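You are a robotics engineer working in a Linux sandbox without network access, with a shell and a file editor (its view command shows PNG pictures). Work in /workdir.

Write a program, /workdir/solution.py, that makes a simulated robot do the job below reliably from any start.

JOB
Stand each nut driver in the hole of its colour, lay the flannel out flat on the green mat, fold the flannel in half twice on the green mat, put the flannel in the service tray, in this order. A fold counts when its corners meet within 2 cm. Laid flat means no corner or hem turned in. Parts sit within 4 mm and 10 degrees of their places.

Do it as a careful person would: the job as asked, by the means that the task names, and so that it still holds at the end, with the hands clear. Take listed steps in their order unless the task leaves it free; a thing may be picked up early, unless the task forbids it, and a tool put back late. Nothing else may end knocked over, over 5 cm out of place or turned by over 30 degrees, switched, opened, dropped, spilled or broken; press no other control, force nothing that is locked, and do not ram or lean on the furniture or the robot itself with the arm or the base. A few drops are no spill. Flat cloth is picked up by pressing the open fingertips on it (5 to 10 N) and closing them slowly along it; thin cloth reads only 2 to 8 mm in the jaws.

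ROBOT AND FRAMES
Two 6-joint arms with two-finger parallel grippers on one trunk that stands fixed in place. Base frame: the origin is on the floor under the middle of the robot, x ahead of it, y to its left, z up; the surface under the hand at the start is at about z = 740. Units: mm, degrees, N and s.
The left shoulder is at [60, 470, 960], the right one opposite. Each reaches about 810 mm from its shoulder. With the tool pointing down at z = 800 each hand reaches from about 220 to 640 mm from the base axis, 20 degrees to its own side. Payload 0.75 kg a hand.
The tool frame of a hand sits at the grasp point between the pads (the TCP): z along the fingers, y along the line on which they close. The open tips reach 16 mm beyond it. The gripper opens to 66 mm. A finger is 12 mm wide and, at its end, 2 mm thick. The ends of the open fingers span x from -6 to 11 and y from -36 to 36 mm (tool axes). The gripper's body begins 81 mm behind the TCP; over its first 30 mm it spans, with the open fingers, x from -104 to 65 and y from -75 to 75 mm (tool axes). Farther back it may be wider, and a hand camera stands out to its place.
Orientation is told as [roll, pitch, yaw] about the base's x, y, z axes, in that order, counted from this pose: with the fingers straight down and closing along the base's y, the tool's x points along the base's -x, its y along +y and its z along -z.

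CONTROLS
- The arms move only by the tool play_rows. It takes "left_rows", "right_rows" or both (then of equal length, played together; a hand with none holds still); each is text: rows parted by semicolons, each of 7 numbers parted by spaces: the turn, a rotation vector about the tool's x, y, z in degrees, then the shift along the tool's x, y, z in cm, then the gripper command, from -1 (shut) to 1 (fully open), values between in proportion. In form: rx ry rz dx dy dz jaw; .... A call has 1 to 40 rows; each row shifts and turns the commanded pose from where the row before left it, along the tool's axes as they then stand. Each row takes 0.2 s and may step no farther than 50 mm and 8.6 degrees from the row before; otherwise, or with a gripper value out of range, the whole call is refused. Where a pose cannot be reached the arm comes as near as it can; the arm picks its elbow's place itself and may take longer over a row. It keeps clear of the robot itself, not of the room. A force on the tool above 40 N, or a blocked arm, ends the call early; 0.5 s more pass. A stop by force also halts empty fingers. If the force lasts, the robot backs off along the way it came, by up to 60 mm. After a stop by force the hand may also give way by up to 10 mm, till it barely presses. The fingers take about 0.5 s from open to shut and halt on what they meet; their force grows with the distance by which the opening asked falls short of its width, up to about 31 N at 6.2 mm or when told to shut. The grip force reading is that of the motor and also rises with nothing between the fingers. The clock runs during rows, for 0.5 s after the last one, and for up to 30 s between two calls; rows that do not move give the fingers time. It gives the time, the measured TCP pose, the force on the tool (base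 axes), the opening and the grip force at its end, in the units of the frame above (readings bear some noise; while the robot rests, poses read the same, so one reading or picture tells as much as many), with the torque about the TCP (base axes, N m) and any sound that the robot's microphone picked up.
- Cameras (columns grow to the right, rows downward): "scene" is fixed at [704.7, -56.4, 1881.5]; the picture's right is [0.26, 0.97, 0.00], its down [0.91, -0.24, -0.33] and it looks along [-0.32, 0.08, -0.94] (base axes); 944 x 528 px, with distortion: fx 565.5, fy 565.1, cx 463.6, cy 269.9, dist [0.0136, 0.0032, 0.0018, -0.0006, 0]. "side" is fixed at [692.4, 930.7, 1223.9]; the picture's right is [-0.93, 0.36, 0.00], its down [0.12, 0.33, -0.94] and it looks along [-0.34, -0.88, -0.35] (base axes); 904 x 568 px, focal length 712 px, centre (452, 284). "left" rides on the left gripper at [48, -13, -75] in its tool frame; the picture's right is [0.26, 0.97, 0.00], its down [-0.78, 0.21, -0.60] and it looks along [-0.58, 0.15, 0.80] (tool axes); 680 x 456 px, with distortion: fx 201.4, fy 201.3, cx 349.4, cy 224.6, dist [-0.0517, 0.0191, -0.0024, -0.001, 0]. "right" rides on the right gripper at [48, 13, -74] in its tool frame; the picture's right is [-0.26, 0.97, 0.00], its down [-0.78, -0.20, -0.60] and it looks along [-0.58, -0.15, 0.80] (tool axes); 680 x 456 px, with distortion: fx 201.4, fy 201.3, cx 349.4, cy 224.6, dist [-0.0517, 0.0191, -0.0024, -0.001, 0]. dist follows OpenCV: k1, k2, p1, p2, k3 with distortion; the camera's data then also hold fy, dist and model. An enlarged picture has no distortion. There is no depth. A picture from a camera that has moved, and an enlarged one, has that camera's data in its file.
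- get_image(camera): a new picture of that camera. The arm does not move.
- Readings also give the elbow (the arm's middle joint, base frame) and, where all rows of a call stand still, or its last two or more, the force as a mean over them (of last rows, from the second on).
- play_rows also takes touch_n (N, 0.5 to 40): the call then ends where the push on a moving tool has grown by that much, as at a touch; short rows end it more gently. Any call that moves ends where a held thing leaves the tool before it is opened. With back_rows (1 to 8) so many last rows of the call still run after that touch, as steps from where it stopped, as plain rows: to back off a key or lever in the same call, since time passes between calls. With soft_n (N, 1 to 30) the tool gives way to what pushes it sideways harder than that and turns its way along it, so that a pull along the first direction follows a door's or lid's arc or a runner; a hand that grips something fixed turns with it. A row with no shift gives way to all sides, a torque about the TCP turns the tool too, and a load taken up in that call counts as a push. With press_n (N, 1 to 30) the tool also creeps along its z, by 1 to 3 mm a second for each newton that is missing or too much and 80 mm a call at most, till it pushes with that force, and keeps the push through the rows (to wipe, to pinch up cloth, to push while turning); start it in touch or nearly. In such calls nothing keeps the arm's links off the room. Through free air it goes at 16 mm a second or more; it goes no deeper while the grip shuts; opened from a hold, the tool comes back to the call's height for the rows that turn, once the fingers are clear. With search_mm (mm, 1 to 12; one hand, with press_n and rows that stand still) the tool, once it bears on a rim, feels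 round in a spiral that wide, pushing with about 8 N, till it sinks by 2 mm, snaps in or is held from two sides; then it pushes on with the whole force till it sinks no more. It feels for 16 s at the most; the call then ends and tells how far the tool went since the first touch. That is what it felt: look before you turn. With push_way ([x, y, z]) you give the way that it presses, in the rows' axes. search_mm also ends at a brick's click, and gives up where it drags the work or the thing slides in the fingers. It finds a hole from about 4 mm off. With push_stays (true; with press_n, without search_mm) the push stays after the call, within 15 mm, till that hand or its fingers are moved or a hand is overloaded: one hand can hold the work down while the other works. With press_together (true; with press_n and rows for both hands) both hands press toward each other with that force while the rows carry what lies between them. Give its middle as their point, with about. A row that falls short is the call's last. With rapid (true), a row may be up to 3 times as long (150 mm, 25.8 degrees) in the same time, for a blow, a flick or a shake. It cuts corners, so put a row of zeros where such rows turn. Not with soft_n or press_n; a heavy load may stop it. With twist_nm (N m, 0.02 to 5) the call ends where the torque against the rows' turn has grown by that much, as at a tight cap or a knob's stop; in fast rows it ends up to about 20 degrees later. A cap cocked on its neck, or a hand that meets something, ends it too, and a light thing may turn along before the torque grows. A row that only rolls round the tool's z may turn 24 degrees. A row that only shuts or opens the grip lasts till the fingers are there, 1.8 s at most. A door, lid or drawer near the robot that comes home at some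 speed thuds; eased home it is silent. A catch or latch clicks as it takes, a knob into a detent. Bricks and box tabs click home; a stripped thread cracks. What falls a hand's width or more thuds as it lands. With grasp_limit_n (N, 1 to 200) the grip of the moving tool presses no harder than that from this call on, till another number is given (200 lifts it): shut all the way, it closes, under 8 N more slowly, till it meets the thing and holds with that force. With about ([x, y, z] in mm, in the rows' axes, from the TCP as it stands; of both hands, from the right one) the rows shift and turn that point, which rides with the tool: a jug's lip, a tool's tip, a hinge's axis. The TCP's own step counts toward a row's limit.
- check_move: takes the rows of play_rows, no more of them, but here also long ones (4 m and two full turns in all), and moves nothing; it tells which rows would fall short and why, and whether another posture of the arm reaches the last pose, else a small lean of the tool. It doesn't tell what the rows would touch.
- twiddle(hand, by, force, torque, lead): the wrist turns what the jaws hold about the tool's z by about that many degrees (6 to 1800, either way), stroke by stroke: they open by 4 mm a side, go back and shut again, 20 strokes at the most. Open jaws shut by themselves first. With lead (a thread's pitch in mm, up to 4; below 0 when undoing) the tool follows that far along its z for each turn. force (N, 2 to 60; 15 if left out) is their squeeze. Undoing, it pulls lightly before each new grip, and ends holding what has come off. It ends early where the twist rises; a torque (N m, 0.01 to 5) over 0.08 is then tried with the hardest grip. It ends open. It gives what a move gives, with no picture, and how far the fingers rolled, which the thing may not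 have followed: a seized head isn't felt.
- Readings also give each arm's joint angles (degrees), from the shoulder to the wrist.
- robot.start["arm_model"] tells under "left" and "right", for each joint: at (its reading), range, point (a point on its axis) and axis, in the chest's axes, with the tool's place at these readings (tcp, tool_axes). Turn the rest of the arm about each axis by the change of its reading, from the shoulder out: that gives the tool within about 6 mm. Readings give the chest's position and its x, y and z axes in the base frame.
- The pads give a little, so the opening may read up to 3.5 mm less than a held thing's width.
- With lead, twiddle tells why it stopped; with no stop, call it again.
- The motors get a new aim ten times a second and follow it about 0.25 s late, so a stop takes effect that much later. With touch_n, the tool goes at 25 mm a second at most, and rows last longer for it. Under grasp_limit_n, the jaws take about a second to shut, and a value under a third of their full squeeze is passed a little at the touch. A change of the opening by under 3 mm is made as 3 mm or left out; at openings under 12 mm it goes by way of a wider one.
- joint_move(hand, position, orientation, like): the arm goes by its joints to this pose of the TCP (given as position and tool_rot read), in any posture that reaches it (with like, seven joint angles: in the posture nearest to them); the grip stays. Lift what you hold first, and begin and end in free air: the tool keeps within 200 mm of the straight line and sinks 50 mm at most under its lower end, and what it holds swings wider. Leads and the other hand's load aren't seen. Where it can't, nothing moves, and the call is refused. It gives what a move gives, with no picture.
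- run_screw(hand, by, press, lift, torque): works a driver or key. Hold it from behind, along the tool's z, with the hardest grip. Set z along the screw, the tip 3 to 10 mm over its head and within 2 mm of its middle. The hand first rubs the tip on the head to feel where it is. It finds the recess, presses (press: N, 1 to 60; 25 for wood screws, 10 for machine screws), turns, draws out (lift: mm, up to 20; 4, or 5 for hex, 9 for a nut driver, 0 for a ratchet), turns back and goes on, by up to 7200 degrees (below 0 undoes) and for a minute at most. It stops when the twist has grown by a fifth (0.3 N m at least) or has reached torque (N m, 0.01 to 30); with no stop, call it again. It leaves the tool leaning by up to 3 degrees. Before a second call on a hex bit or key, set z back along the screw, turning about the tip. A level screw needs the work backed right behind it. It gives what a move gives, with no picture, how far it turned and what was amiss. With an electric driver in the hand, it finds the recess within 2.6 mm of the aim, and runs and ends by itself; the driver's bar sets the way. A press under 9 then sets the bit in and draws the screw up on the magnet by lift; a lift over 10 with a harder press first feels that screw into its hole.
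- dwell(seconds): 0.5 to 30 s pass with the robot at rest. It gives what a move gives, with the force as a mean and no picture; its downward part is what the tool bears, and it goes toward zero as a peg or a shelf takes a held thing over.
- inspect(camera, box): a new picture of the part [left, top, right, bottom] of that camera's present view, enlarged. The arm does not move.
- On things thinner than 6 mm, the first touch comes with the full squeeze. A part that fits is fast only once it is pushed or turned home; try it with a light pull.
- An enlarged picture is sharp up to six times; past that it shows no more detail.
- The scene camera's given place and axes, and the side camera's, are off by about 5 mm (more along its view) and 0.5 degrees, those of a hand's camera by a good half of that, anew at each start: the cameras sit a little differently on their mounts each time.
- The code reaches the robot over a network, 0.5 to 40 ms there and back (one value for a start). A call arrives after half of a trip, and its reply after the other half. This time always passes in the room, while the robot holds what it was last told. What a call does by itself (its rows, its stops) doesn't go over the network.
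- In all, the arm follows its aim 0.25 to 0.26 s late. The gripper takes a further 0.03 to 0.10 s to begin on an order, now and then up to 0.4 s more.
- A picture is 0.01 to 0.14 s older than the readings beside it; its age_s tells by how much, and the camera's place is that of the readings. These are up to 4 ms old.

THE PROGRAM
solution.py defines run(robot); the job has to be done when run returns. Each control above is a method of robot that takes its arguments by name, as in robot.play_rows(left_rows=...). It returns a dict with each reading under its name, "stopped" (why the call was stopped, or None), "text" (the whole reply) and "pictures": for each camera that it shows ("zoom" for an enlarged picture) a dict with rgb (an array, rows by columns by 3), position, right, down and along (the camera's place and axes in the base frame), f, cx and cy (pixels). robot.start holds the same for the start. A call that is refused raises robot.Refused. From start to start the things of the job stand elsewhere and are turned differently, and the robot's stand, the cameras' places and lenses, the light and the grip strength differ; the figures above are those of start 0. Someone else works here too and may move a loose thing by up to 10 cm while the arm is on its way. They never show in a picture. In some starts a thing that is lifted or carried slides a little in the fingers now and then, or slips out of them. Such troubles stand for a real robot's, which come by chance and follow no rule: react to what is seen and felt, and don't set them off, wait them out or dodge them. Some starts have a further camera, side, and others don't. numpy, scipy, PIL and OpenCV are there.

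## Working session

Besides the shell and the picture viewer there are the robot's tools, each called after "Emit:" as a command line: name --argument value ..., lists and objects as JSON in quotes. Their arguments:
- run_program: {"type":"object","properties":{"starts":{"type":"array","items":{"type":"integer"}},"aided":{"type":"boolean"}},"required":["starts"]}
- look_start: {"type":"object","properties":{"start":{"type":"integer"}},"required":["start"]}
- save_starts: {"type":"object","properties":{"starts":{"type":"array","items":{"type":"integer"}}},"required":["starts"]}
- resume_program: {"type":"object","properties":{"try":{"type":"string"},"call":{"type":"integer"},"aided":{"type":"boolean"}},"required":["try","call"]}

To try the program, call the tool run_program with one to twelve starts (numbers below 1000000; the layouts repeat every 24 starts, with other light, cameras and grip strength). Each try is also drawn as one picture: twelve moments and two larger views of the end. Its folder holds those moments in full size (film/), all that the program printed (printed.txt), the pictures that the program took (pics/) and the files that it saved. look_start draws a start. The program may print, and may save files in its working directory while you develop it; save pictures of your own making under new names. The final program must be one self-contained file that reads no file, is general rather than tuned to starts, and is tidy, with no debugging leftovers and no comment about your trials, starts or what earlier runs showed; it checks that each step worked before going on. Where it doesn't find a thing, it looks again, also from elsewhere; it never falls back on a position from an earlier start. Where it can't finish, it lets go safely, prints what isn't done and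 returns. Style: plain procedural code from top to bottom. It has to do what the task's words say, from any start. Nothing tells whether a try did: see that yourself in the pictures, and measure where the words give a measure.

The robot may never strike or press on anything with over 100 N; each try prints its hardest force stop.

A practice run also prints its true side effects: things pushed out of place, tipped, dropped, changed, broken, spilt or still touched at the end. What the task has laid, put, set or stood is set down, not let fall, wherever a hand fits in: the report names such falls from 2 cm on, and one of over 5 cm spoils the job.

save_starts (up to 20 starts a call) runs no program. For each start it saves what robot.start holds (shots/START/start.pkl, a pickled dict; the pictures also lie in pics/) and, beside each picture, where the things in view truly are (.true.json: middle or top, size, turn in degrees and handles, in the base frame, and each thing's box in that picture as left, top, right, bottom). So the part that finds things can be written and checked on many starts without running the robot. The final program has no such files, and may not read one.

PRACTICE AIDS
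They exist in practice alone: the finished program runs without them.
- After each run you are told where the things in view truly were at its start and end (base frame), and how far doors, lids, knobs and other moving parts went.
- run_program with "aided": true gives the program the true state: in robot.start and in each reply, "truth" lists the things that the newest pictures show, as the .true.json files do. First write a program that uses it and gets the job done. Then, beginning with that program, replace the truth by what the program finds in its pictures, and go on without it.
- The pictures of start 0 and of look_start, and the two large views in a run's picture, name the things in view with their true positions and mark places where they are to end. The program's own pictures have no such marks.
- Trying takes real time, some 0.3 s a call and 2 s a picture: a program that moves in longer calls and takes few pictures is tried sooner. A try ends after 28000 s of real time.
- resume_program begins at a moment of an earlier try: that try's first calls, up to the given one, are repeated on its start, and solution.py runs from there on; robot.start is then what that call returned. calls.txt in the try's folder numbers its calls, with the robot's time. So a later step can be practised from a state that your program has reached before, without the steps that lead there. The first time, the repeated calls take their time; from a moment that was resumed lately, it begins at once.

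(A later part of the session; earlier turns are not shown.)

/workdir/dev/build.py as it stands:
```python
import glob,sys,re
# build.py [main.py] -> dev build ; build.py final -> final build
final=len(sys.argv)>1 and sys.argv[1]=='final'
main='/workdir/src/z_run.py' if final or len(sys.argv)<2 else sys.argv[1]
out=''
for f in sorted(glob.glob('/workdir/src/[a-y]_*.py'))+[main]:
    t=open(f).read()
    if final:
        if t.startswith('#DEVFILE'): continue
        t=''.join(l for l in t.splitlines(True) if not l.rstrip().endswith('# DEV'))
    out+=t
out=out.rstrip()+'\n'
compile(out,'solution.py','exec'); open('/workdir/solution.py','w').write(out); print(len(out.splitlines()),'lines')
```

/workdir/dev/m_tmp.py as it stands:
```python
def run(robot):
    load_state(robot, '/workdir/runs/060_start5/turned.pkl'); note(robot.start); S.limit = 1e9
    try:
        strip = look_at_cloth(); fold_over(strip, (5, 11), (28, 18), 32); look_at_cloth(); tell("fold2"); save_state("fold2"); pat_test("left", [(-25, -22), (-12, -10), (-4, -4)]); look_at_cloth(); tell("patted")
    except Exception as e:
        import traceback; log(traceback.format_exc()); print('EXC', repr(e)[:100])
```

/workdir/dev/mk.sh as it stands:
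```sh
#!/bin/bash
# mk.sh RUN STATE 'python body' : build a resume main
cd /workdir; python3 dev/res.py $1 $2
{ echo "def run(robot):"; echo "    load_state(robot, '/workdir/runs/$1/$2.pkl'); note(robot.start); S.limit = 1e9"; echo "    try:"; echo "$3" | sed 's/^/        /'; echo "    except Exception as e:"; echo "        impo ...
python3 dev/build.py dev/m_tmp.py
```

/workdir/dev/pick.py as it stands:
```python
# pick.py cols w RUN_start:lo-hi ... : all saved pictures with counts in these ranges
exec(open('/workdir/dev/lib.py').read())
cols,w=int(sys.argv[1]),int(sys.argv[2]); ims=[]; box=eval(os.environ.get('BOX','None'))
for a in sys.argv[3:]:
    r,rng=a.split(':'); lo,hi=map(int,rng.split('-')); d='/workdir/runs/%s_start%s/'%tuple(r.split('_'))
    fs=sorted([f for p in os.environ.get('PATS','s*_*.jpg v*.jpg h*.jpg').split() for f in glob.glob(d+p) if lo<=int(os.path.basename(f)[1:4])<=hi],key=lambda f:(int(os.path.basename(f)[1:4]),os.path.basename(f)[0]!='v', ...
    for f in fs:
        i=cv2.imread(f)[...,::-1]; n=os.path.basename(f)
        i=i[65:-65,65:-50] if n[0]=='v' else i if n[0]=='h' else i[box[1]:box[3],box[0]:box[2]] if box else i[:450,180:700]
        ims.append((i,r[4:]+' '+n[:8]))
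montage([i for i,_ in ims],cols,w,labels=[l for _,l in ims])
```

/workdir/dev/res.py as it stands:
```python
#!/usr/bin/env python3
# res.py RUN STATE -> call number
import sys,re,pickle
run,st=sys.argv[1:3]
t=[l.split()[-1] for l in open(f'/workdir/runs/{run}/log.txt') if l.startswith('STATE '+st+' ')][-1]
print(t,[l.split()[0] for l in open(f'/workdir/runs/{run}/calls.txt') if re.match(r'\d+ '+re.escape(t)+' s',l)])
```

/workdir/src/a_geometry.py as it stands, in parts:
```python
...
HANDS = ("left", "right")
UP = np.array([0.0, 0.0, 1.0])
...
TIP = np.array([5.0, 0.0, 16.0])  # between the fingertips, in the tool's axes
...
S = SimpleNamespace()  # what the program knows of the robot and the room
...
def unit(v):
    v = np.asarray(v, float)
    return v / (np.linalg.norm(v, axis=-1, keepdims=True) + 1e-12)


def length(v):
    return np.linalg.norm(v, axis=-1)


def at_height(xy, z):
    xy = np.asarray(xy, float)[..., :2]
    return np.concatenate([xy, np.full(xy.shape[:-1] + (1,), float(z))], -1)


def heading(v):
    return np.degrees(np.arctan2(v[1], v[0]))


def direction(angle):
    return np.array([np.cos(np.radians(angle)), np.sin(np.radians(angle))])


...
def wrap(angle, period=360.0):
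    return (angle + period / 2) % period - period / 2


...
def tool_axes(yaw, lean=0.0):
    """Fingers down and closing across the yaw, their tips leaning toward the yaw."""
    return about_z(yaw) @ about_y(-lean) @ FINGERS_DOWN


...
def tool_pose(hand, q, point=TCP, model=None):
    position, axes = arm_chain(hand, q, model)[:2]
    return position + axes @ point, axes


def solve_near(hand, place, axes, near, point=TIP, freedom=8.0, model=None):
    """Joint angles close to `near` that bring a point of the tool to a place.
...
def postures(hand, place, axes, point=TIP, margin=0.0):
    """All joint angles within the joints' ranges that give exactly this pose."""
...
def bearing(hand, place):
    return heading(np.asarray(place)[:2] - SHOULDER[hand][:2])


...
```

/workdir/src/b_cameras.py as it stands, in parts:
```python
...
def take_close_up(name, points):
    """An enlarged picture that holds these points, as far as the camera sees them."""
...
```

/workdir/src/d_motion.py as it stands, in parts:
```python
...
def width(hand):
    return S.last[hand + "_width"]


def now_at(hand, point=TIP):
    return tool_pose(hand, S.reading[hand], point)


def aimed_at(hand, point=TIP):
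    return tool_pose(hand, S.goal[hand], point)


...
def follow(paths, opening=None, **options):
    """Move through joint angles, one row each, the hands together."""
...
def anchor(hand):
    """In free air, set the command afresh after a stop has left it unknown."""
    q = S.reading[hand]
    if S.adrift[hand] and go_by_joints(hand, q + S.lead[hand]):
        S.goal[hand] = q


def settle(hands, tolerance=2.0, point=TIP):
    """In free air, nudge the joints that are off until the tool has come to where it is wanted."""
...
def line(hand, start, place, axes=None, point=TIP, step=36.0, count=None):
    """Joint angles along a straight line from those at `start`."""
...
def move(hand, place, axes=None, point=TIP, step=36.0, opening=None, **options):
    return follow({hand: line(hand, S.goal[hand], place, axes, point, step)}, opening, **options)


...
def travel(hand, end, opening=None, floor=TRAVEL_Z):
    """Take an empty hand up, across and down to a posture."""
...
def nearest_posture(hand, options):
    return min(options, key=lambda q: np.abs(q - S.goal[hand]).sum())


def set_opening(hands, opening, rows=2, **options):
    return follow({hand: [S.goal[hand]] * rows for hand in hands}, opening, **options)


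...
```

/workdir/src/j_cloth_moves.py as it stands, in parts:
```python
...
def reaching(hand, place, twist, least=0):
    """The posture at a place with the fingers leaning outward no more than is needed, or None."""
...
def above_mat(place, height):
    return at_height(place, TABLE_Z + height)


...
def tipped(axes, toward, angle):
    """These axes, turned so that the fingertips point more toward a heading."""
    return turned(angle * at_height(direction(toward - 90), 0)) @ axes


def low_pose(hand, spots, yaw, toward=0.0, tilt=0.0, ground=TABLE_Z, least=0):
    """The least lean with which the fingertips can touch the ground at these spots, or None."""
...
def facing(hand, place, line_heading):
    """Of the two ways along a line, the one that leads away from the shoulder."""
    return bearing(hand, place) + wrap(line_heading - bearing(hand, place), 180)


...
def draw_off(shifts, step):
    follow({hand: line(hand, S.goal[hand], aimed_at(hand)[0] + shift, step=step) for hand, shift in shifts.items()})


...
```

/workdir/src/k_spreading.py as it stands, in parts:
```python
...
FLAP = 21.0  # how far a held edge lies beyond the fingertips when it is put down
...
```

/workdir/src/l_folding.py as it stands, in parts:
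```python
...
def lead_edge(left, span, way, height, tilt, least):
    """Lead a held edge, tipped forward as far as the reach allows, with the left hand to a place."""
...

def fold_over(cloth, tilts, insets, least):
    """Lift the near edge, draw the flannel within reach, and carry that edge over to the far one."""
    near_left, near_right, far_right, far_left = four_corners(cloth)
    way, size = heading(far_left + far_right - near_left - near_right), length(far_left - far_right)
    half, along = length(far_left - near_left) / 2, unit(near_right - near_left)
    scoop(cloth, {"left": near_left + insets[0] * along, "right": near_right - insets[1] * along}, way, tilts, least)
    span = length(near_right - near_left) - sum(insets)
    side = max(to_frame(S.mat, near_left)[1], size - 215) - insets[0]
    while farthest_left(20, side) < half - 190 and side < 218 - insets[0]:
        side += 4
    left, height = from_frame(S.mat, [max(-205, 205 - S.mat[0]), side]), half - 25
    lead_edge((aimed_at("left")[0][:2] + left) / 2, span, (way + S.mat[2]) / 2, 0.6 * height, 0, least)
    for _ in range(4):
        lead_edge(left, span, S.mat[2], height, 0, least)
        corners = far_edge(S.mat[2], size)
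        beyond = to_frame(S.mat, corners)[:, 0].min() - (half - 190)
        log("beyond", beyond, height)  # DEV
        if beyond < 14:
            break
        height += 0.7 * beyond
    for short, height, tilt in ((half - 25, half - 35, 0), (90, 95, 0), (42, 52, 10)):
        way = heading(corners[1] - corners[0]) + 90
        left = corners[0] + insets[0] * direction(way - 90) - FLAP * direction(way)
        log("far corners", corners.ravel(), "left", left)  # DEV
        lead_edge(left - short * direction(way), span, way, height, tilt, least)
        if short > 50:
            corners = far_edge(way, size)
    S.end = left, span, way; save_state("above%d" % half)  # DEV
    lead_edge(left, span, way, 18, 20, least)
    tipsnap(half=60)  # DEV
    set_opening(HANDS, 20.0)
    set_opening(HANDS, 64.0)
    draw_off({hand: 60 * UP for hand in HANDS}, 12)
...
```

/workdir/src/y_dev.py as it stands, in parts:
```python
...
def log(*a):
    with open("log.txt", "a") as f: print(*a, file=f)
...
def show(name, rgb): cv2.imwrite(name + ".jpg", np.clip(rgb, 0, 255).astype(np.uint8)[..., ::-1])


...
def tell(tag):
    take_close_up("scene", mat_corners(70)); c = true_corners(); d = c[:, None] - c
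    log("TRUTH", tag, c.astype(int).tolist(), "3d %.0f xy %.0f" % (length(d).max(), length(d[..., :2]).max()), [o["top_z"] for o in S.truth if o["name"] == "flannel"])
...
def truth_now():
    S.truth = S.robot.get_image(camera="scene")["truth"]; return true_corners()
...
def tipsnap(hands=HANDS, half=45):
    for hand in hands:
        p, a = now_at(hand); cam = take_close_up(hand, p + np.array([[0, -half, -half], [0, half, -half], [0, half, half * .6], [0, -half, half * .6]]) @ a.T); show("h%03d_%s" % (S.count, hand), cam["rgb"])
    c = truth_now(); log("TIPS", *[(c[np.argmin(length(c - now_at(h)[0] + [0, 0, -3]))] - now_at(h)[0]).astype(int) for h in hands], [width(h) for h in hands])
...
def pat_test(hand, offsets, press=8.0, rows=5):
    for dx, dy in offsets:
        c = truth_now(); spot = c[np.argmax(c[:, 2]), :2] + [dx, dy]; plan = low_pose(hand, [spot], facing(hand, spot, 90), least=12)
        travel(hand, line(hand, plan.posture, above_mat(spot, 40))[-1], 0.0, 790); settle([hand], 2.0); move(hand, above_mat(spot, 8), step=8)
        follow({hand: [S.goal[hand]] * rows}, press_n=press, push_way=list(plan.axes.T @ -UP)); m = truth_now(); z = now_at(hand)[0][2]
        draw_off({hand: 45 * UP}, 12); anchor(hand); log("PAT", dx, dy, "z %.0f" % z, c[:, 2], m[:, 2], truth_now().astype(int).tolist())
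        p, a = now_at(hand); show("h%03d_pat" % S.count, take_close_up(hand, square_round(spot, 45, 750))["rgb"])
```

View /workdir/dev/v.jpg

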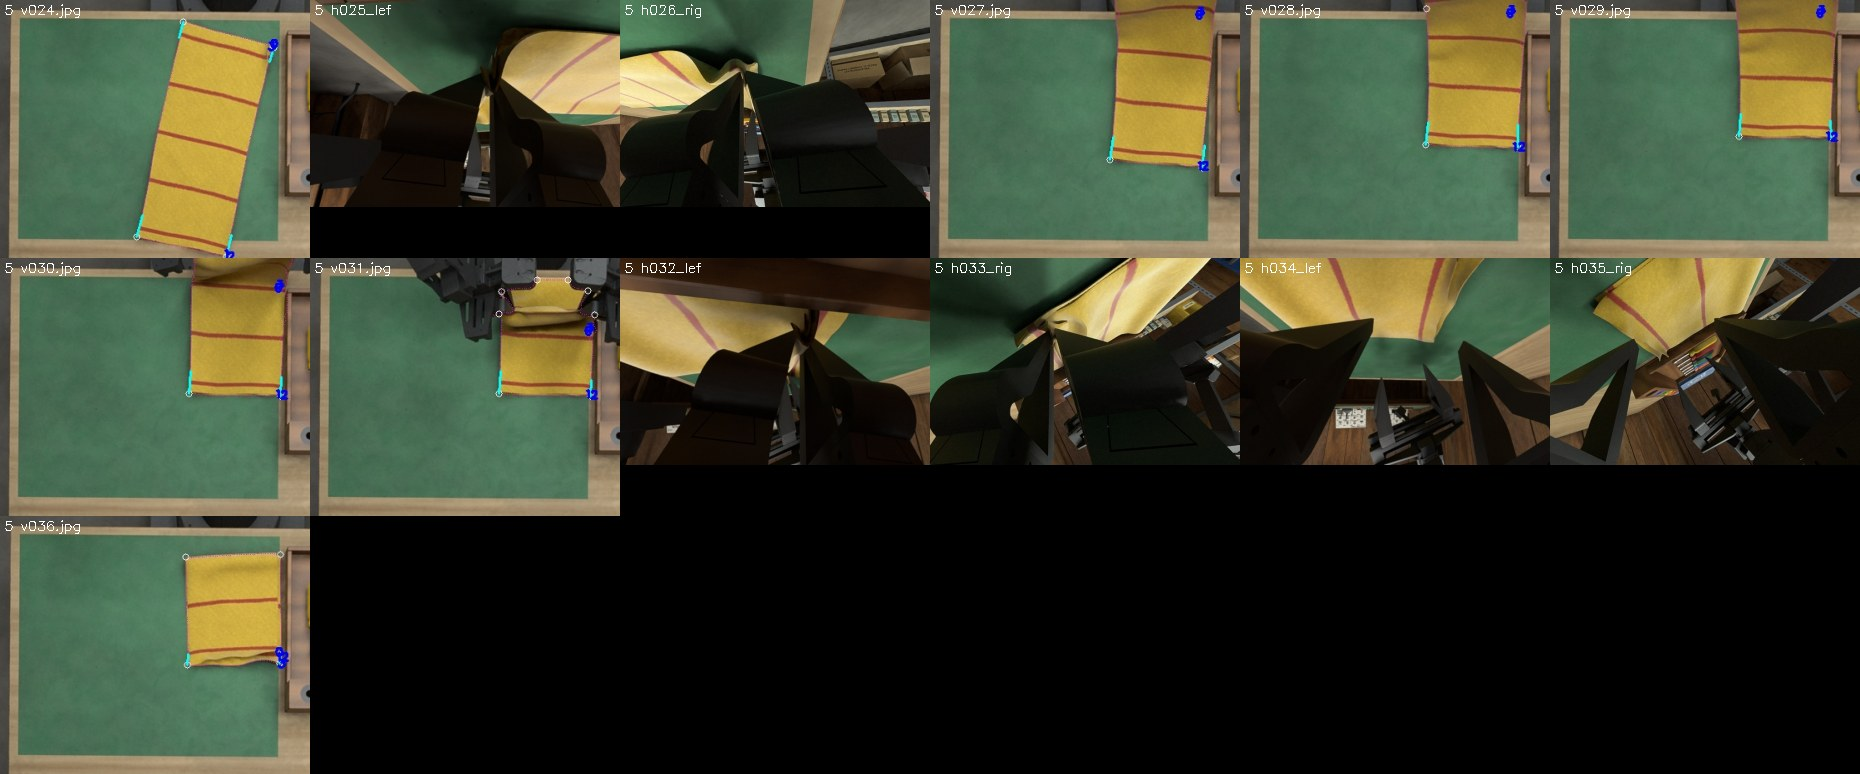

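```bash
cd /workdir; python3 - <<'E'
p='src/y_dev.py'; t=open(p).read()
t=t.replace('plan = low_pose(hand, [spot], facing(hand, spot, 90), least=12)','q = reaching(hand, above_mat(spot, 2), 0); plan = SimpleNamespace(posture=q, axes=tool_pose(hand, q)[1])')
open(p,'w').write(t)
E
dev/mk.sh 064_start5 fold2 'tell("wait0"); S.robot.dwell(seconds=10); tell("wait10"); pat_test("left", [(-25, -22), (-8, -12), (2, -6)]); look_at_cloth(); tell("patted")'
```

```text
334.9 ['218', '219']
2427 lines
```

Emit:
resume_program --try "runs/064_start5" --call 219 --aided true

```text
start 5: the program ran to its end; ended at 375 s after 37 calls; force stops 0; side effects: none; picture: runs/065_start5/film.png
truly, at the start (base frame, mm): service tray middle [513.0, 232.0, 769.0], turned -90.0 degrees; red nut driver middle [494.0, 163.0, 756.0], turned -90.0 degrees; orange nut driver middle [493.0, 347.0, 756.0], turned -90.0 degrees; yellow nut driver middle [493.0, 117.0, 756.0], turned -90.0 degrees; green nut driver middle [493.0, 255.0, 756.0], turned -90.0 degrees; blue nut driver middle [494.0, 301.0, 756.0], turned -90.0 degrees; black nut driver middle [493.0, 209.0, 756.0], turned -90.0 degrees; flannel middle [542.0, -197.0, 764.0], its own corners [[618.0, -202.0, 741.0], [539.0, -300.0, 741.0], [455.0, -277.0, 743.0], [613.0, -91.0, 741.0]], 19% lying open; green mat top [540.0, -178.0, 740.0], turned -90.0 degrees; service tray top [492.0, 232.0, 746.0], turned -90.0 degrees
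truly, at the end (base frame, mm): service tray middle [513.0, 233.0, 769.0], turned -90.0 degrees; red nut driver middle [494.0, 164.0, 756.0], turned -90.0 degrees; orange nut driver middle [494.0, 348.0, 756.0], turned -90.0 degrees; yellow nut driver middle [494.0, 118.0, 756.0], turned -90.0 degrees; green nut driver middle [494.0, 256.0, 756.0], turned -90.0 degrees; blue nut driver middle [494.0, 302.0, 756.0], turned -90.0 degrees; black nut driver middle [494.0, 210.0, 756.0], turned -90.0 degrees; flannel middle [478.0, -25.0, 744.0], its own corners [[571.0, 48.0, 751.0], [564.0, 48.0, 741.0], [567.0, 57.0, 742.0], [584.0, 51.0, 749.0]], 26% lying open; green mat top [540.0, -178.0, 740.0], turned -90.0 degrees; service tray top [492.0, 233.0, 746.0], turned -90.0 degrees; folded blue work t-shirt middle [564.0, 571.0, 769.0], turned -89.0 degrees; folded blue work t-shirt middle [581.0, 576.0, 749.0], turned -91.0 degrees
```

```bash
cd /workdir; grep -a "^TIPS\|Error\|^TRUTH\|^scoop\|^far\|^beyond\|^PAT" runs/065_start5/log.txt | cut -c1-200; python3 dev/pick.py 4 420 065_5:0-200
```

```text
TRUTH wait0 [[552, 52, 763], [560, 52, 741], [561, 62, 742], [573, 56, 758]] 3d 25 xy 21 [763.0]
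TRUTH wait10 [[552, 52, 763], [560, 52, 741], [561, 62, 742], [573, 56, 758]] 3d 25 xy 21 [763.0]
PAT -25 -22 z 744 [763. 741. 742. 758.] [764. 741. 743. 764.] [[554, 51, 762], [561, 52, 741], [563, 61, 742], [574, 55, 758]]
PAT -8 -12 z 744 [762. 741. 742. 758.] [757. 740. 741. 753.] [[562, 50, 760], [563, 50, 741], [565, 59, 742], [578, 53, 756]]
PAT 2 -6 z 744 [760. 741. 742. 756.] [742. 740. 740. 741.] [[571, 48, 751], [564, 48, 741], [567, 57, 742], [584, 51, 749]]
TRUTH [[571, 48, 751], [564, 48, 741], [567, 57, 742], [584, 51, 749]] {'top_z': 763.0, 'lies_open': 0.26}
TRUTH patted [[571, 48, 751], [564, 48, 741], [567, 57, 742], [584, 51, 749]] 3d 22 xy 20 [763.0]
```

View /workdir/dev/v.jpg

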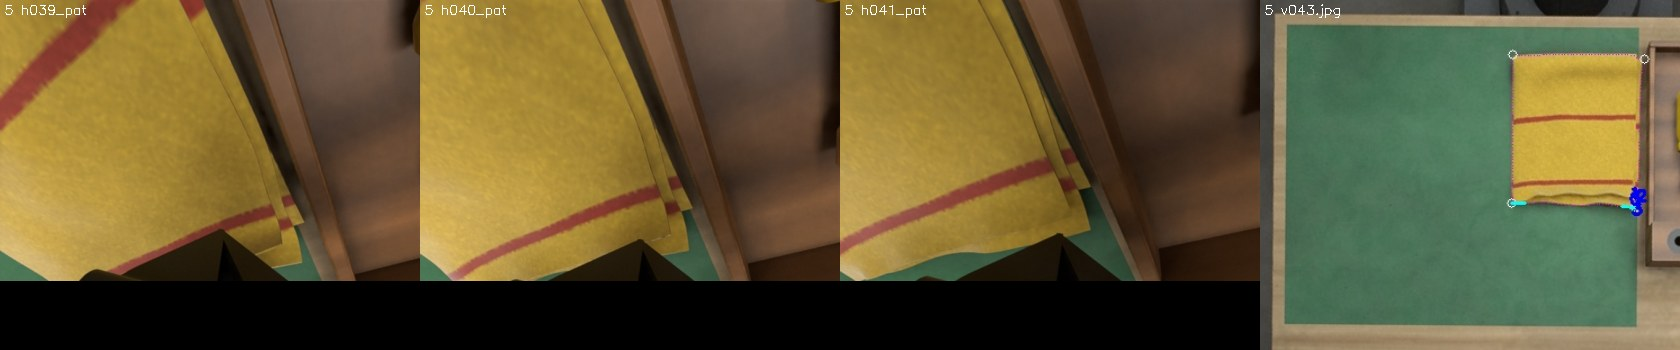

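```bash
cd /workdir
python3 - <<'E'
p='src/l_folding.py'; t=open(p).read()
t=t.replace('''def fold_over(''','''def iron(left, span, way, least, back=50.0, stroke=44.0, tilt=3):
    """Hold the cloth down behind an edge with one finger of each hand, and smooth the edge out with the other."""
    ahead = at_height(direction(way), 0)
    set_opening(HANDS, 0.0, 1)
    lead_edge(left - back * direction(way), span, way, 24, -tilt, least)
    settle(HANDS, 2.0)
    follow({hand: line(hand, S.goal[hand], aimed_at(hand)[0] - 18 * UP, count=4) for hand in HANDS})
    paths = {hand: [S.goal[hand]] * 3 + line(hand, S.goal[hand], aimed_at(hand)[0] + stroke / 2 * ahead, count=8) for hand in HANDS}
    down = sum(aimed_at(hand)[1].T @ -UP for hand in HANDS)
    follow({hand: path + path[-1:] for hand, path in paths.items()}, np.r_[0, 0, np.linspace(0, stroke, 9), stroke], press_n=4.0, push_way=list(unit(down)))
    tipsnap(half=60)  # DEV
    draw_off({hand: 60 * UP for hand in HANDS}, 12)


def fold_over(''',1)
open(p,'w').write(t)
E
dev/mk.sh 064_start5 above193 'left, span, way = S.end; edge = left + FLAP * direction(way)
lead_edge(edge - 40 * direction(way), span, way, 18, 20, 32); set_opening(HANDS, 20.0); set_opening(HANDS, 64.0); draw_off({hand: 35 * UP for hand in HANDS}, 12); tell("released"); tipsnap(half=60)
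iron(edge, span, way, 32); tipsnap(half=60); look_at_cloth(); tell("ironed"); save_state("fold2")'; ls runs/064_start5/*.pkl | grep -v "/c0"
```

```text
319.8 ['206']
2443 lines
runs/064_start5/above193.pkl
runs/064_start5/fold2.pkl
```

Emit:
resume_program --try "runs/064_start5" --call 206 --aided true

```text
start 5: the program ran to its end; ended at 348 s after 30 calls; force stops 0; side effects: none; picture: runs/066_start5/film.png
truly, at the start (base frame, mm): service tray middle [513.0, 232.0, 769.0], turned -90.0 degrees; red nut driver middle [494.0, 163.0, 756.0], turned -90.0 degrees; orange nut driver middle [493.0, 347.0, 756.0], turned -90.0 degrees; yellow nut driver middle [493.0, 117.0, 756.0], turned -90.0 degrees; green nut driver middle [493.0, 255.0, 756.0], turned -90.0 degrees; blue nut driver middle [494.0, 301.0, 756.0], turned -90.0 degrees; black nut driver middle [493.0, 209.0, 756.0], turned -90.0 degrees; flannel middle [542.0, -197.0, 764.0], its own corners [[618.0, -202.0, 741.0], [539.0, -300.0, 741.0], [455.0, -277.0, 743.0], [613.0, -91.0, 741.0]], 19% lying open; green mat top [540.0, -178.0, 740.0], turned -90.0 degrees; service tray top [492.0, 232.0, 746.0], turned -90.0 degrees
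truly, at the end (base frame, mm): service tray middle [513.0, 233.0, 769.0], turned -90.0 degrees; red nut driver middle [494.0, 164.0, 756.0], turned -90.0 degrees; orange nut driver middle [494.0, 348.0, 756.0], turned -90.0 degrees; yellow nut driver middle [494.0, 118.0, 756.0], turned -90.0 degrees; green nut driver middle [494.0, 256.0, 756.0], turned -90.0 degrees; blue nut driver middle [494.0, 302.0, 756.0], turned -90.0 degrees; black nut driver middle [494.0, 209.0, 756.0], turned -90.0 degrees; flannel middle [456.0, -21.0, 743.0], its own corners [[539.0, 53.0, 758.0], [549.0, 52.0, 741.0], [550.0, 61.0, 741.0], [555.0, 57.0, 750.0]], 26% lying open; green mat top [540.0, -178.0, 740.0], turned -90.0 degrees; service tray top [492.0, 233.0, 746.0], turned -90.0 degrees; folded blue work t-shirt middle [564.0, 571.0, 769.0], turned -89.0 degrees; folded blue work t-shirt middle [581.0, 576.0, 749.0], turned -91.0 degrees
```

```bash
cd /workdir; grep -av "pic c" runs/066_start5/log.txt | cut -c1-230; python3 dev/pick.py 4 420 066_5:0-200
```

```text
lead edge left [513.7  28.7 758. ] 32 [-0.2 -5.3 -8.5]
lead edge right [509.8 -94.  758. ] 32 [-2.7  5.4 -8. ]
[  79  321.1] n3  | l [509.6  23.8 756.9] e[-4.1 -4.9 -1.1] q[-36  60  52 -33  55  74] F[ 4 -5  2] w3.4 g32 | r [506.5 -90.7 756.7] e[-3.3  3.3 -1.3] q[ 28  63  49  41  71 -73] F[-11  -4   4] w2.7 g10 
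[  84  322.7] n2  | l [508.   23.6 757.1] e[-5.7 -5.1 -0.9] q[-36  60  52 -33  56  74] F[-6  6  2] w19.5 g0 | r [509.3 -95.3 755.3] e[-0.5 -1.3 -2.7] q[ 27  63  49  41  71 -72] F[-8 -4  2] w19.6 g0 
[  89  324.3] n2  | l [508.2  23.9 756.4] e[-5.5 -4.8 -1.6] q[-36  61  52 -32  56  74] F[0 0 0] w63.8 g0 | r [509.2 -94.3 756.2] e[-0.6 -0.2 -1.8] q[ 27  63  49  42  71 -72] F[0 0 4] w63.3 g0 
[  92  325.4] n3  | l [507.9  25.1 787.3] e[-5.8 -3.6 -5.7] q[-36  57  52 -31  58  72] F[ 3 -2 -4] w63.8 g0 | r [506.3 -98.1 780.9] e[ -3.5  -4.1 -12.1] q[ 27  60  50  41  73 -70] F[14  8 -4] w63.8 g0 
TRUTH released [[538, 51, 763], [554, 51, 741], [556, 61, 741], [553, 56, 760]] 3d 30 xy 21 [773.0]
TIPS [ 30  25 -24] [ 31 149 -17] [63.8, 63.8]
[  98  326.6] n1  | l [509.9  25.2 791.4] e[-3.8 -3.5 -1.6] q[-36  57  52 -31  58  71] F[ 3 -3 -4] w0.0 g25 | r [504.7 -98.9 780.7] e[ -5.1  -4.9 -12.3] q[ 27  60  51  40  73 -70] F[ 4  2 -4] w0.0 g25 
lead edge left [503.7  29.  764. ] 32 [ 0.3 -5.3 -8.5]
lead edge right [499.8 -93.7 764. ] 32 [ 0.6  5.3 -8.5]
[ 100  328.0] n4  | l [503.   29.3 760.9] e[-0.7  0.2 -3.1] q[-37  56  60 -33  50  76] F[14 -9 -4] w0.0 g25 | r [496.5 -96.8 754.6] e[-3.4 -3.  -9.4] q[ 32  48  78  41  40 -87] F[ 9  6 -5] w0.0 g25 
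[ 100  328.7] n1  | l [503.3  28.9 763. ] e[-0.4 -0.1 -1. ] q[-37  55  61 -33  48  76] F[12 -9 -5] w0.0 g25 | r [498.2 -94.6 761.8] e[-1.6 -0.9 -2.2] q[ 32  47  79  42  40 -88] F[ 8  6 -5] w0.0 g25 
[ 101  329.4] n1  | r [498.4 -95.3 762.4] e[-1.4 -1.5 -1.6] q[ 32  47  79  41  40 -88] F[ 4  1 -6] w0.0 g25 
[ 101  330.3] n1  | r [500.  -95.2 764.1] e[ 0.2 -1.4  0.1] q[ 32  47  78  41  40 -88] F[ 2  1 -4] w0.0 g25 
[ 103  331.6] n4  | l [504.8  27.5 748.1] e[ 1.1 -1.5  2.1] q[-37  58  60 -34  47  77] F[-6  5  3] w0.0 g24 | r [499.9 -93.8 746.3] e[ 0.1 -0.   0.3] q[ 32  49  78  43  38 -90] F[-2 -1  3] w0.0 g25 
[ 113  334.6] n12 {'press_n': 4.0} | l [523.7  22.5 746.7] e[-2.  -5.8  0.7] q[-36  62  51 -32  52  76] F[-13   8   8] w44.5 g1 | r [519.4 -91.6 746.4] e[-2.5  2.8  0.4] q[ 31  52  72  41  42 -88] F[-10  -4   8] w43.8 g0 
TIPS [14 24 14] [ 18 138  14] [44.5, 43.8]
[ 118  336.4] n6  | l [523.2  27.6 796.4] e[ -0.4   5.1 -10.3] q[-35  57  52 -31  56  73] F[-1  1 -5] w44.2 g0 | r [518.7 -97.5 796. ] e[ -0.7  -5.9 -10.4] q[ 30  46  72  37  47 -84] F[ 0  0 -4] w43.6 g0 
TIPS [ 15  25 -38] [ 20 150 -37] [44.2, 43.6]
[ 121  337.7] n4  | l [524.6  27.6 903.5] e[  1.    5.1 -11.5] q[-35  50  43 -26  69  65] F[ 0  1 -5] w44.2 g0 
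[ 121  338.4] n0 {'joints': 1} | l [524.7  28.1 906.8] e[ 1.1  5.6 -8.2] q[-35  50  43 -26  69  64] F[-7  4 -3] w44.2 g0 
[ 125  342.4] n17  | l [249.  470.7 993. ] e[-1.   0.7  3. ] q[  0 -32 129   0  83   1] F[ 6 -2  3] w44.2 g0 
[ 126  343.7] n4  | r [520.5 -96.9 904.8] e[  1.1  -5.3 -10.2] q[ 30  38  66  31  59 -74] F[-1  0 -5] w43.6 g0 
[ 126  344.4] n0 {'joints': 1} | r [520.4 -98.1 904.9] e[  1.   -6.5 -10.1] q[ 30  38  66  31  59 -74] F[ 1  1 -2] w43.6 g0 
[ 128  348.3] n17  | r [ 248.6 -470.9  992.3] e[-1.4 -0.9  2.3] q[  0 -32 130   2  80  -3] F[5 0 3] w43.6 g0 
TRUTH [[539, 53, 758], [549, 52, 741], [550, 61, 741], [555, 57, 750]] {'top_z': 758.0, 'lies_open': 0.26}
cloth share 0.26 [(353, -110, 95, 0.3), (554, -111, 95, 0.47), (553, 55, 92, 0.4), (358, 58, 111, 0.29)]
TRUTH ironed [[539, 53, 758], [549, 52, 741], [550, 61, 741], [555, 57, 750]] 3d 22 xy 16 [758.0]
STATE fold2 t 348.3
```

View /workdir/dev/v.jpg

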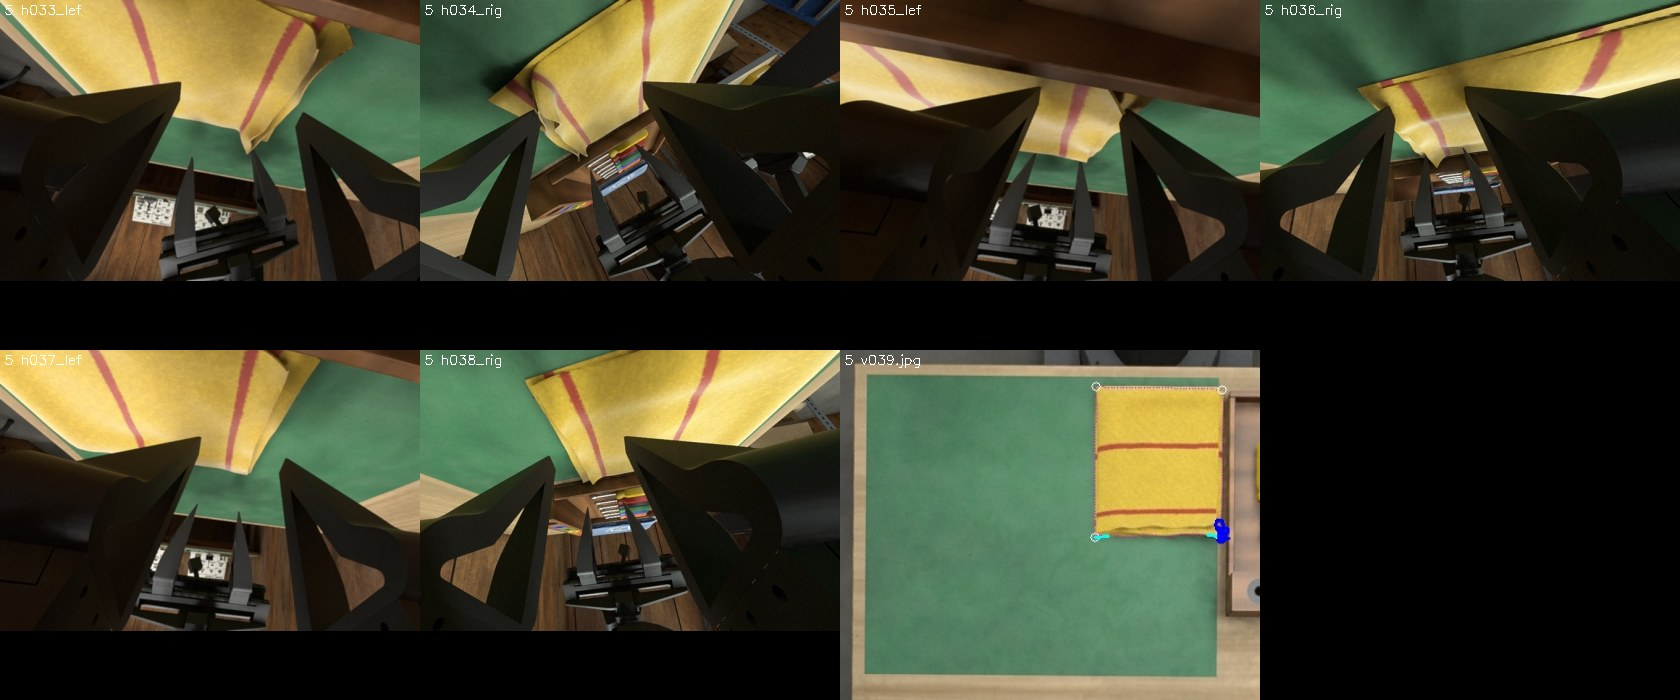

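```bash
cd /workdir; python3 - <<'E'
p='src/l_folding.py'; t=open(p).read()
a=t.index("def iron("); b=t.index("def fold_over(")
t=t[:a]+'''def pat_down(corners, way, least):
    """Pat the cloth with both hands, step by step out to two corners, so that the marks of the grips lie flat."""
    ahead = at_height(direction(way), 0)
    set_opening(HANDS, 0.0, 1)
    lead_edge(corners[0] - 30 * ahead[:2] + 9 * direction(way - 90), length(corners[1] - corners[0]) - 18, way, 28, 0, least)
    settle(HANDS, 2.0)
    paths = {hand: [S.goal[hand]] for hand in HANDS}
    for hand, path in paths.items():
        start = above_mat(aimed_at(hand)[0], 0)
        for forward in (0, 12, 23):
            for height in (16, 16, 8, 0, -4, -4, -4, 8, 16):
                path += line(hand, path[-1], start + forward * ahead + height * UP, count=1)
        path += line(hand, path[-1], start + 23 * ahead + 70 * UP, count=4)
    follow(paths)


'''+t[b:]
t=t.replace("def fold_over(cloth, tilts, insets, least):","def fold_over(cloth, tilts, insets, least, opening=32.0):")
t=t.replace("}, way, tilts, least)","}, way, tilts, least, opening)")
t=t.replace("left = corners[0] + insets[0] * direction(way - 90) - FLAP * direction(way)\n        log(\"far corners\", corners.ravel(), \"left\", left)  # DEV\n        lead_edge(left - short","left = corners[0] + insets[0] * direction(way - 90) - (opening - 2) * direction(way)\n        log(\"far corners\", corners.ravel(), \"left\", left)  # DEV\n        lead_edge(left - short")
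t=t.replace('''    draw_off({hand: 60 * UP for hand in HANDS}, 12)
    tipsnap(half=60)  # DEV


def lead_end''','''    draw_off({hand: 35 * UP for hand in HANDS}, 12)
    tipsnap(half=60); tell("released")  # DEV
    pat_down(corners, way, least)
    tipsnap(half=60)  # DEV


def lead_end''')
t=t.replace("size - 215) - insets[0]","size - 215) - insets[0] - 0")
open(p,'w').write(t)
E
dev/mk.sh 060_start5 turned 'strip = look_at_cloth(); fold_over(strip, (7, 15), (28, 18), 32); look_at_cloth(); tell("fold2"); save_state("fold2")'
```

```text
286.2 ['178', '179']
2445 lines
```

Emit:
resume_program --try "runs/060_start5" --call 179 --aided true

```text
start 5: the program ran to its end; ended at 346 s after 50 calls; force stops 0; side effects: none; picture: runs/067_start5/film.png
truly, at the start (base frame, mm): service tray middle [513.0, 232.0, 769.0], turned -90.0 degrees; red nut driver middle [494.0, 163.0, 756.0], turned -90.0 degrees; orange nut driver middle [493.0, 347.0, 756.0], turned -90.0 degrees; yellow nut driver middle [493.0, 117.0, 756.0], turned -90.0 degrees; green nut driver middle [493.0, 255.0, 756.0], turned -90.0 degrees; blue nut driver middle [494.0, 301.0, 756.0], turned -90.0 degrees; black nut driver middle [493.0, 209.0, 756.0], turned -90.0 degrees; flannel middle [542.0, -197.0, 764.0], its own corners [[618.0, -202.0, 741.0], [539.0, -300.0, 741.0], [455.0, -277.0, 743.0], [613.0, -91.0, 741.0]], 19% lying open; green mat top [540.0, -178.0, 740.0], turned -90.0 degrees; service tray top [492.0, 232.0, 746.0], turned -90.0 degrees
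truly, at the end (base frame, mm): service tray middle [513.0, 233.0, 769.0], turned -90.0 degrees; red nut driver middle [494.0, 164.0, 756.0], turned -90.0 degrees; orange nut driver middle [494.0, 348.0, 756.0], turned -90.0 degrees; yellow nut driver middle [494.0, 118.0, 756.0], turned -90.0 degrees; green nut driver middle [494.0, 256.0, 756.0], turned -90.0 degrees; blue nut driver middle [494.0, 302.0, 756.0], turned -90.0 degrees; black nut driver middle [494.0, 209.0, 756.0], turned -90.0 degrees; flannel middle [463.0, -50.0, 745.0], its own corners [[399.0, -180.0, 741.0], [560.0, 45.0, 741.0], [564.0, 52.0, 741.0], [516.0, 33.0, 746.0]], 29% lying open; green mat top [540.0, -178.0, 740.0], turned -90.0 degrees; service tray top [492.0, 233.0, 746.0], turned -90.0 degrees; folded blue work t-shirt middle [564.0, 571.0, 769.0], turned -89.0 degrees; folded blue work t-shirt middle [581.0, 576.0, 749.0], turned -91.0 degrees
```

```bash
cd /workdir; grep -a "^TIPS\|Error\|^TRUTH\|^scoop\|^beyond\|^PAT" runs/067_start5/log.txt | cut -c1-200; PATS="h*.jpg" python3 dev/pick.py 4 420 067_5:0-200
```

```text
TRUTH [[385, 43, 741], [765, -42, 741], [769, -35, 742], [390, 38, 758]] {'top_z': 758.0, 'lies_open': 0.51}
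scoop [(32, array([392.5,  13.5]), array([417.3,  -2.3, 743.4]), 2.4), (32, array([ 359.5, -104.8]), array([ 379.7, -101. ,  744.8]), 1.9)]
TIPS [ 1 25  7] [ 26 134 -17] [2.4, 1.9]
TRUTH [[274, -103, 766], [618, 16, 741], [621, 24, 741], [330, 36, 920]] {'top_z': 929.0, 'lies_open': 0.37}
beyond 61.206154835481755 168.7500139766069
TRUTH [[269, -104, 810], [578, 32, 741], [580, 40, 741], [328, 37, 962]] {'top_z': 971.0, 'lies_open': 0.33}
beyond 30.509591952251903 211.59432236144414
TRUTH [[266, -105, 833], [550, 42, 741], [552, 50, 741], [330, 37, 983]] {'top_z': 992.0, 'lies_open': 0.3}
beyond 8.906233000474812 232.95103672802048
TRUTH [[297, -117, 757], [550, 42, 741], [552, 50, 741], [348, 39, 911]] {'top_z': 920.0, 'lies_open': 0.28}
TRUTH [[340, -156, 746], [550, 42, 741], [552, 50, 741], [426, 41, 846]] {'top_z': 855.0, 'lies_open': 0.28}
TIPS [-1 28  8] [-137  -15    9] [2.2, 1.9]
TIPS [-10  14 -13] [-134  -23  -10] [64.3, 64.0]
TRUTH released [[386, -135, 770], [555, 46, 741], [558, 53, 741], [513, 34, 772]] 3d 256 xy 255 [779.0]
TIPS [ 12   7 -65] [-29 147 -58] [0.0, 0.0]
TRUTH [[399, -180, 741], [560, 45, 741], [564, 52, 741], [516, 33, 746]] {'top_z': 774.0, 'lies_open': 0.29}
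TRUTH fold2 [[399, -180, 741], [560, 45, 741], [564, 52, 741], [516, 33, 746]] 3d 285 xy 285 [774.0]
```

View /workdir/dev/v.jpg

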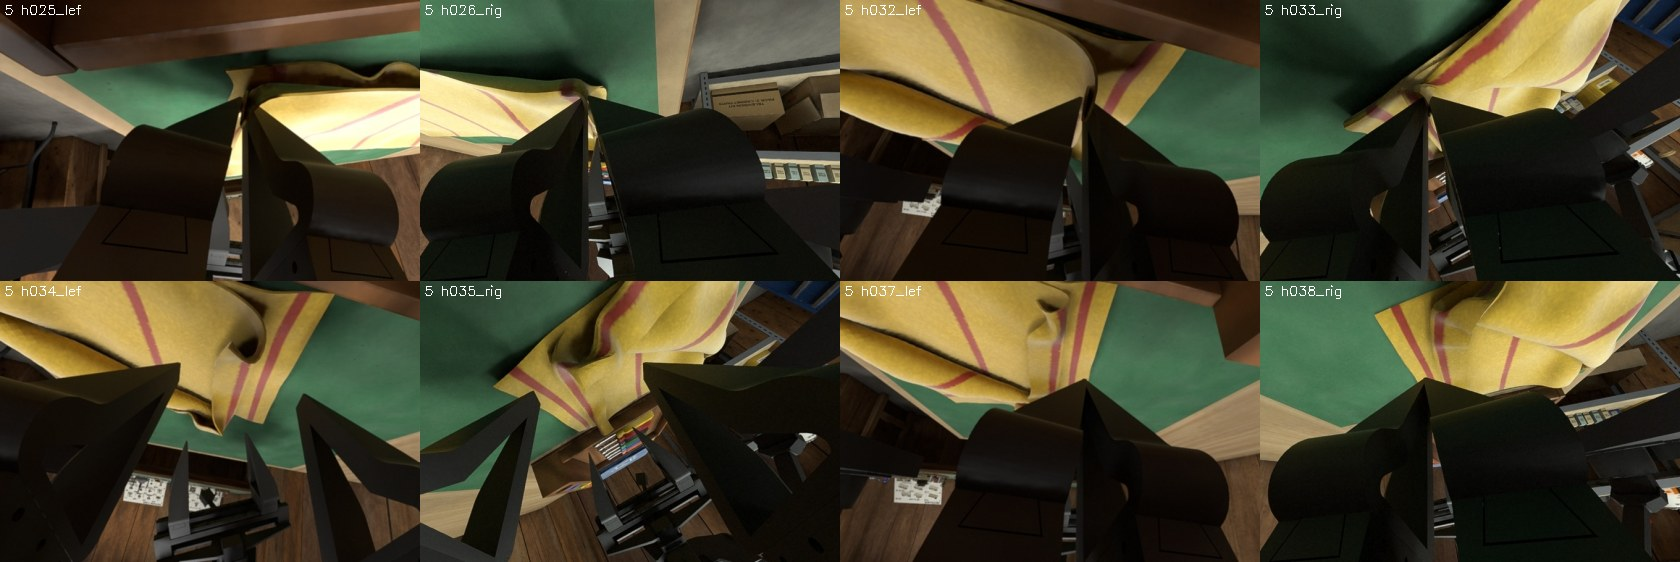

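```bash
cd /workdir
cat >> src/y_dev.py <<'E'
def film_test(tilts, opening, lean=32, press=7.0, hand="left", pair=(0, 3), far=(1, 2), side=-90, inset=22, depth=None, steps=6):
    c = truth_now(); low = min(pair, key=lambda k: c[k, 2]); way = heading(c[far[0]] - c[low]); ahead = direction(way)
    edge = c[low, :2] + inset * direction(way + side); yaw = facing(hand, edge, way + 90); out = 1 if abs(wrap(yaw - bearing(hand, edge))) <= 90 else -1
    axes = lambda t: tipped(tool_axes(yaw, out * lean), way, t); depth = opening - 6 if depth is None else depth
    def pose(share):
        t = np.interp(share, np.linspace(0, 1, len(tilts)), tilts); w = opening * (1 - share)
        return above_mat(edge + (-6 + share * (depth + 6) + w / 2 * direction(t)[0]) * ahead, 2 + w / 2 * direction(t)[1]), axes(t)
    q = nearest_posture(hand, postures(hand, pose(0)[0] + 25 * UP, pose(0)[1], TIP, 0.5))
    travel(hand, q, opening, 780); settle([hand], 1.5); move(hand, pose(0)[0], step=7); rel = lambda v: np.r_[v[:2] @ ahead, v[2]].astype(int).tolist()
    for k in range(steps):
        shares = (k + np.arange(1, 3) / 2) / steps; path = [S.goal[hand]]; drop = (S.goal[hand] is S.reading[hand]) * (now_at(hand)[0][2] - pose(k / steps)[0][2])
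        for s in shares: path.append(solve_near(hand, pose(s)[0] + drop * UP, pose(s)[1], path[-1]))
        follow({hand: path[:1] * (2 * (k == 0)) + path[1:] + path[-1:] * (2 * (k == steps - 1))}, np.r_[[opening] * (2 * (k == 0)), opening * (1 - shares), [0] * (2 * (k == steps - 1))], press_n=press, push_way=list(pose(0)[1].T @ -UP))
        p, a = now_at(hand); c1 = truth_now(); o = p - width(hand) / 2 * a[:, 1] * np.sign(a[:2, 1] @ ahead)
        log("FILM", tilts, k, "w %.1f" % width(hand), "outer", rel(o - above_mat(edge, 0)), rel(c1[low] - o), rel(c1[sum(pair) - low] - o))
        show("h%03d_%d" % (S.count, tilts[0]), take_close_up(hand, p + np.array([[0, -45, -35], [0, 45, -35], [0, 45, 25], [0, -45, 25]]) @ a.T)["rgb"])
    move(hand, aimed_at(hand)[0] + 25 * UP, step=8); anchor(hand); move(hand, above_mat(edge + 25 * ahead, 50), step=10)
    p, a = now_at(hand); c1 = truth_now(); log("FILM lifted", width(hand), rel(c1[low] - p), rel(c1[sum(pair) - low] - p))
    show("h%03d_%d" % (S.count, tilts[0]), take_close_up(hand, p + np.array([[0, -45, -35], [0, 45, -35], [0, 45, 25], [0, -45, 25]]) @ a.T)["rgb"])
E
dev/mk.sh 060_start5 turned 'film_test([(12, 12), (25, 25), (40, 40)][variant(68)], 44.0)'
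```

```text
286.2 ['178', '179']
2464 lines
```

Emit:
resume_program --try "runs/060_start5" --call 179 --aided true

```text
start 5: the program ran to its end; ended at 305 s after 28 calls; force stops 0; side effects: flannel is still touched; picture: runs/068_start5/film.png
truly, at the start (base frame, mm): service tray middle [513.0, 232.0, 769.0], turned -90.0 degrees; red nut driver middle [494.0, 163.0, 756.0], turned -90.0 degrees; orange nut driver middle [493.0, 347.0, 756.0], turned -90.0 degrees; yellow nut driver middle [493.0, 117.0, 756.0], turned -90.0 degrees; green nut driver middle [493.0, 255.0, 756.0], turned -90.0 degrees; blue nut driver middle [494.0, 301.0, 756.0], turned -90.0 degrees; black nut driver middle [493.0, 209.0, 756.0], turned -90.0 degrees; flannel middle [542.0, -197.0, 764.0], its own corners [[618.0, -202.0, 741.0], [539.0, -300.0, 741.0], [455.0, -277.0, 743.0], [613.0, -91.0, 741.0]], 19% lying open; green mat top [540.0, -178.0, 740.0], turned -90.0 degrees; service tray top [492.0, 232.0, 746.0], turned -90.0 degrees
truly, at the end (base frame, mm): service tray middle [513.0, 233.0, 769.0], turned -90.0 degrees; red nut driver middle [494.0, 164.0, 756.0], turned -90.0 degrees; orange nut driver middle [494.0, 348.0, 756.0], turned -90.0 degrees; yellow nut driver middle [494.0, 118.0, 756.0], turned -90.0 degrees; green nut driver middle [494.0, 256.0, 756.0], turned -90.0 degrees; blue nut driver middle [494.0, 302.0, 756.0], turned -90.0 degrees; black nut driver middle [494.0, 209.0, 756.0], turned -90.0 degrees; flannel middle [563.0, -70.0, 746.0], its own corners [[402.0, 53.0, 741.0], [765.0, -42.0, 741.0], [769.0, -36.0, 742.0], [407.0, 40.0, 804.0]], 50% lying open; green mat top [540.0, -178.0, 740.0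], turned -90.0 degrees; service tray top [492.0, 233.0, 746.0], turned -90.0 degrees
```

Emit:
resume_program --try "runs/060_start5" --call 179 --aided true

```text
start 5: the program ran to its end; ended at 306 s after 28 calls; force stops 0; side effects: flannel is still touched; picture: runs/069_start5/film.png
truly, at the start (base frame, mm): service tray middle [513.0, 232.0, 769.0], turned -90.0 degrees; red nut driver middle [494.0, 163.0, 756.0], turned -90.0 degrees; orange nut driver middle [493.0, 347.0, 756.0], turned -90.0 degrees; yellow nut driver middle [493.0, 117.0, 756.0], turned -90.0 degrees; green nut driver middle [493.0, 255.0, 756.0], turned -90.0 degrees; blue nut driver middle [494.0, 301.0, 756.0], turned -90.0 degrees; black nut driver middle [493.0, 209.0, 756.0], turned -90.0 degrees; flannel middle [542.0, -197.0, 764.0], its own corners [[618.0, -202.0, 741.0], [539.0, -300.0, 741.0], [455.0, -277.0, 743.0], [613.0, -91.0, 741.0]], 19% lying open; green mat top [540.0, -178.0, 740.0], turned -90.0 degrees; service tray top [492.0, 232.0, 746.0], turned -90.0 degrees
truly, at the end (base frame, mm): service tray middle [515.0, 232.0, 769.0], turned -90.0 degrees; red nut driver middle [496.0, 163.0, 756.0], turned -90.0 degrees; orange nut driver middle [495.0, 347.0, 756.0], turned -90.0 degrees; yellow nut driver middle [496.0, 117.0, 756.0], turned -90.0 degrees; green nut driver middle [495.0, 255.0, 756.0], turned -90.0 degrees; blue nut driver middle [495.0, 301.0, 756.0], turned -90.0 degrees; black nut driver middle [496.0, 209.0, 756.0], turned -90.0 degrees; flannel middle [563.0, -72.0, 744.0], its own corners [[406.0, 48.0, 741.0], [765.0, -42.0, 741.0], [769.0, -36.0, 742.0], [419.0, 39.0, 796.0]], 49% lying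 open; green mat top [540.0, -178.0, 740.0], turned -90.0 degrees; service tray top [494.0, 232.0, 746.0], turned -90.0 degrees
```

Emit:
resume_program --try "runs/060_start5" --call 179 --aided true

```text
start 5: the program ran to its end; ended at 304 s after 27 calls; force stops 0; side effects: flannel is still touched; picture: runs/070_start5/film.png
truly, at the start (base frame, mm): service tray middle [513.0, 232.0, 769.0], turned -90.0 degrees; red nut driver middle [494.0, 163.0, 756.0], turned -90.0 degrees; orange nut driver middle [493.0, 347.0, 756.0], turned -90.0 degrees; yellow nut driver middle [493.0, 117.0, 756.0], turned -90.0 degrees; green nut driver middle [493.0, 255.0, 756.0], turned -90.0 degrees; blue nut driver middle [494.0, 301.0, 756.0], turned -90.0 degrees; black nut driver middle [493.0, 209.0, 756.0], turned -90.0 degrees; flannel middle [542.0, -197.0, 764.0], its own corners [[618.0, -202.0, 741.0], [539.0, -300.0, 741.0], [455.0, -277.0, 743.0], [613.0, -91.0, 741.0]], 19% lying open; green mat top [540.0, -178.0, 740.0], turned -90.0 degrees; service tray top [492.0, 232.0, 746.0], turned -90.0 degrees
truly, at the end (base frame, mm): service tray middle [529.0, 237.0, 769.0], turned -87.0 degrees; red nut driver middle [513.0, 167.0, 756.0], turned -87.0 degrees; orange nut driver middle [504.0, 351.0, 756.0], turned -87.0 degrees; yellow nut driver middle [515.0, 121.0, 756.0], turned -87.0 degrees; green nut driver middle [508.0, 259.0, 756.0], turned -87.0 degrees; blue nut driver middle [506.0, 305.0, 756.0], turned -87.0 degrees; black nut driver middle [511.0, 213.0, 756.0], turned -87.0 degrees; flannel middle [563.0, -71.0, 744.0], its own corners [[403.0, 51.0, 741.0], [765.0, -42.0, 741.0], [769.0, -36.0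, 742.0], [408.0, 41.0, 800.0]], 49% lying open; green mat top [540.0, -178.0, 740.0], turned -90.0 degrees; service tray top [508.0, 236.0, 746.0], turned -87.0 degrees
```

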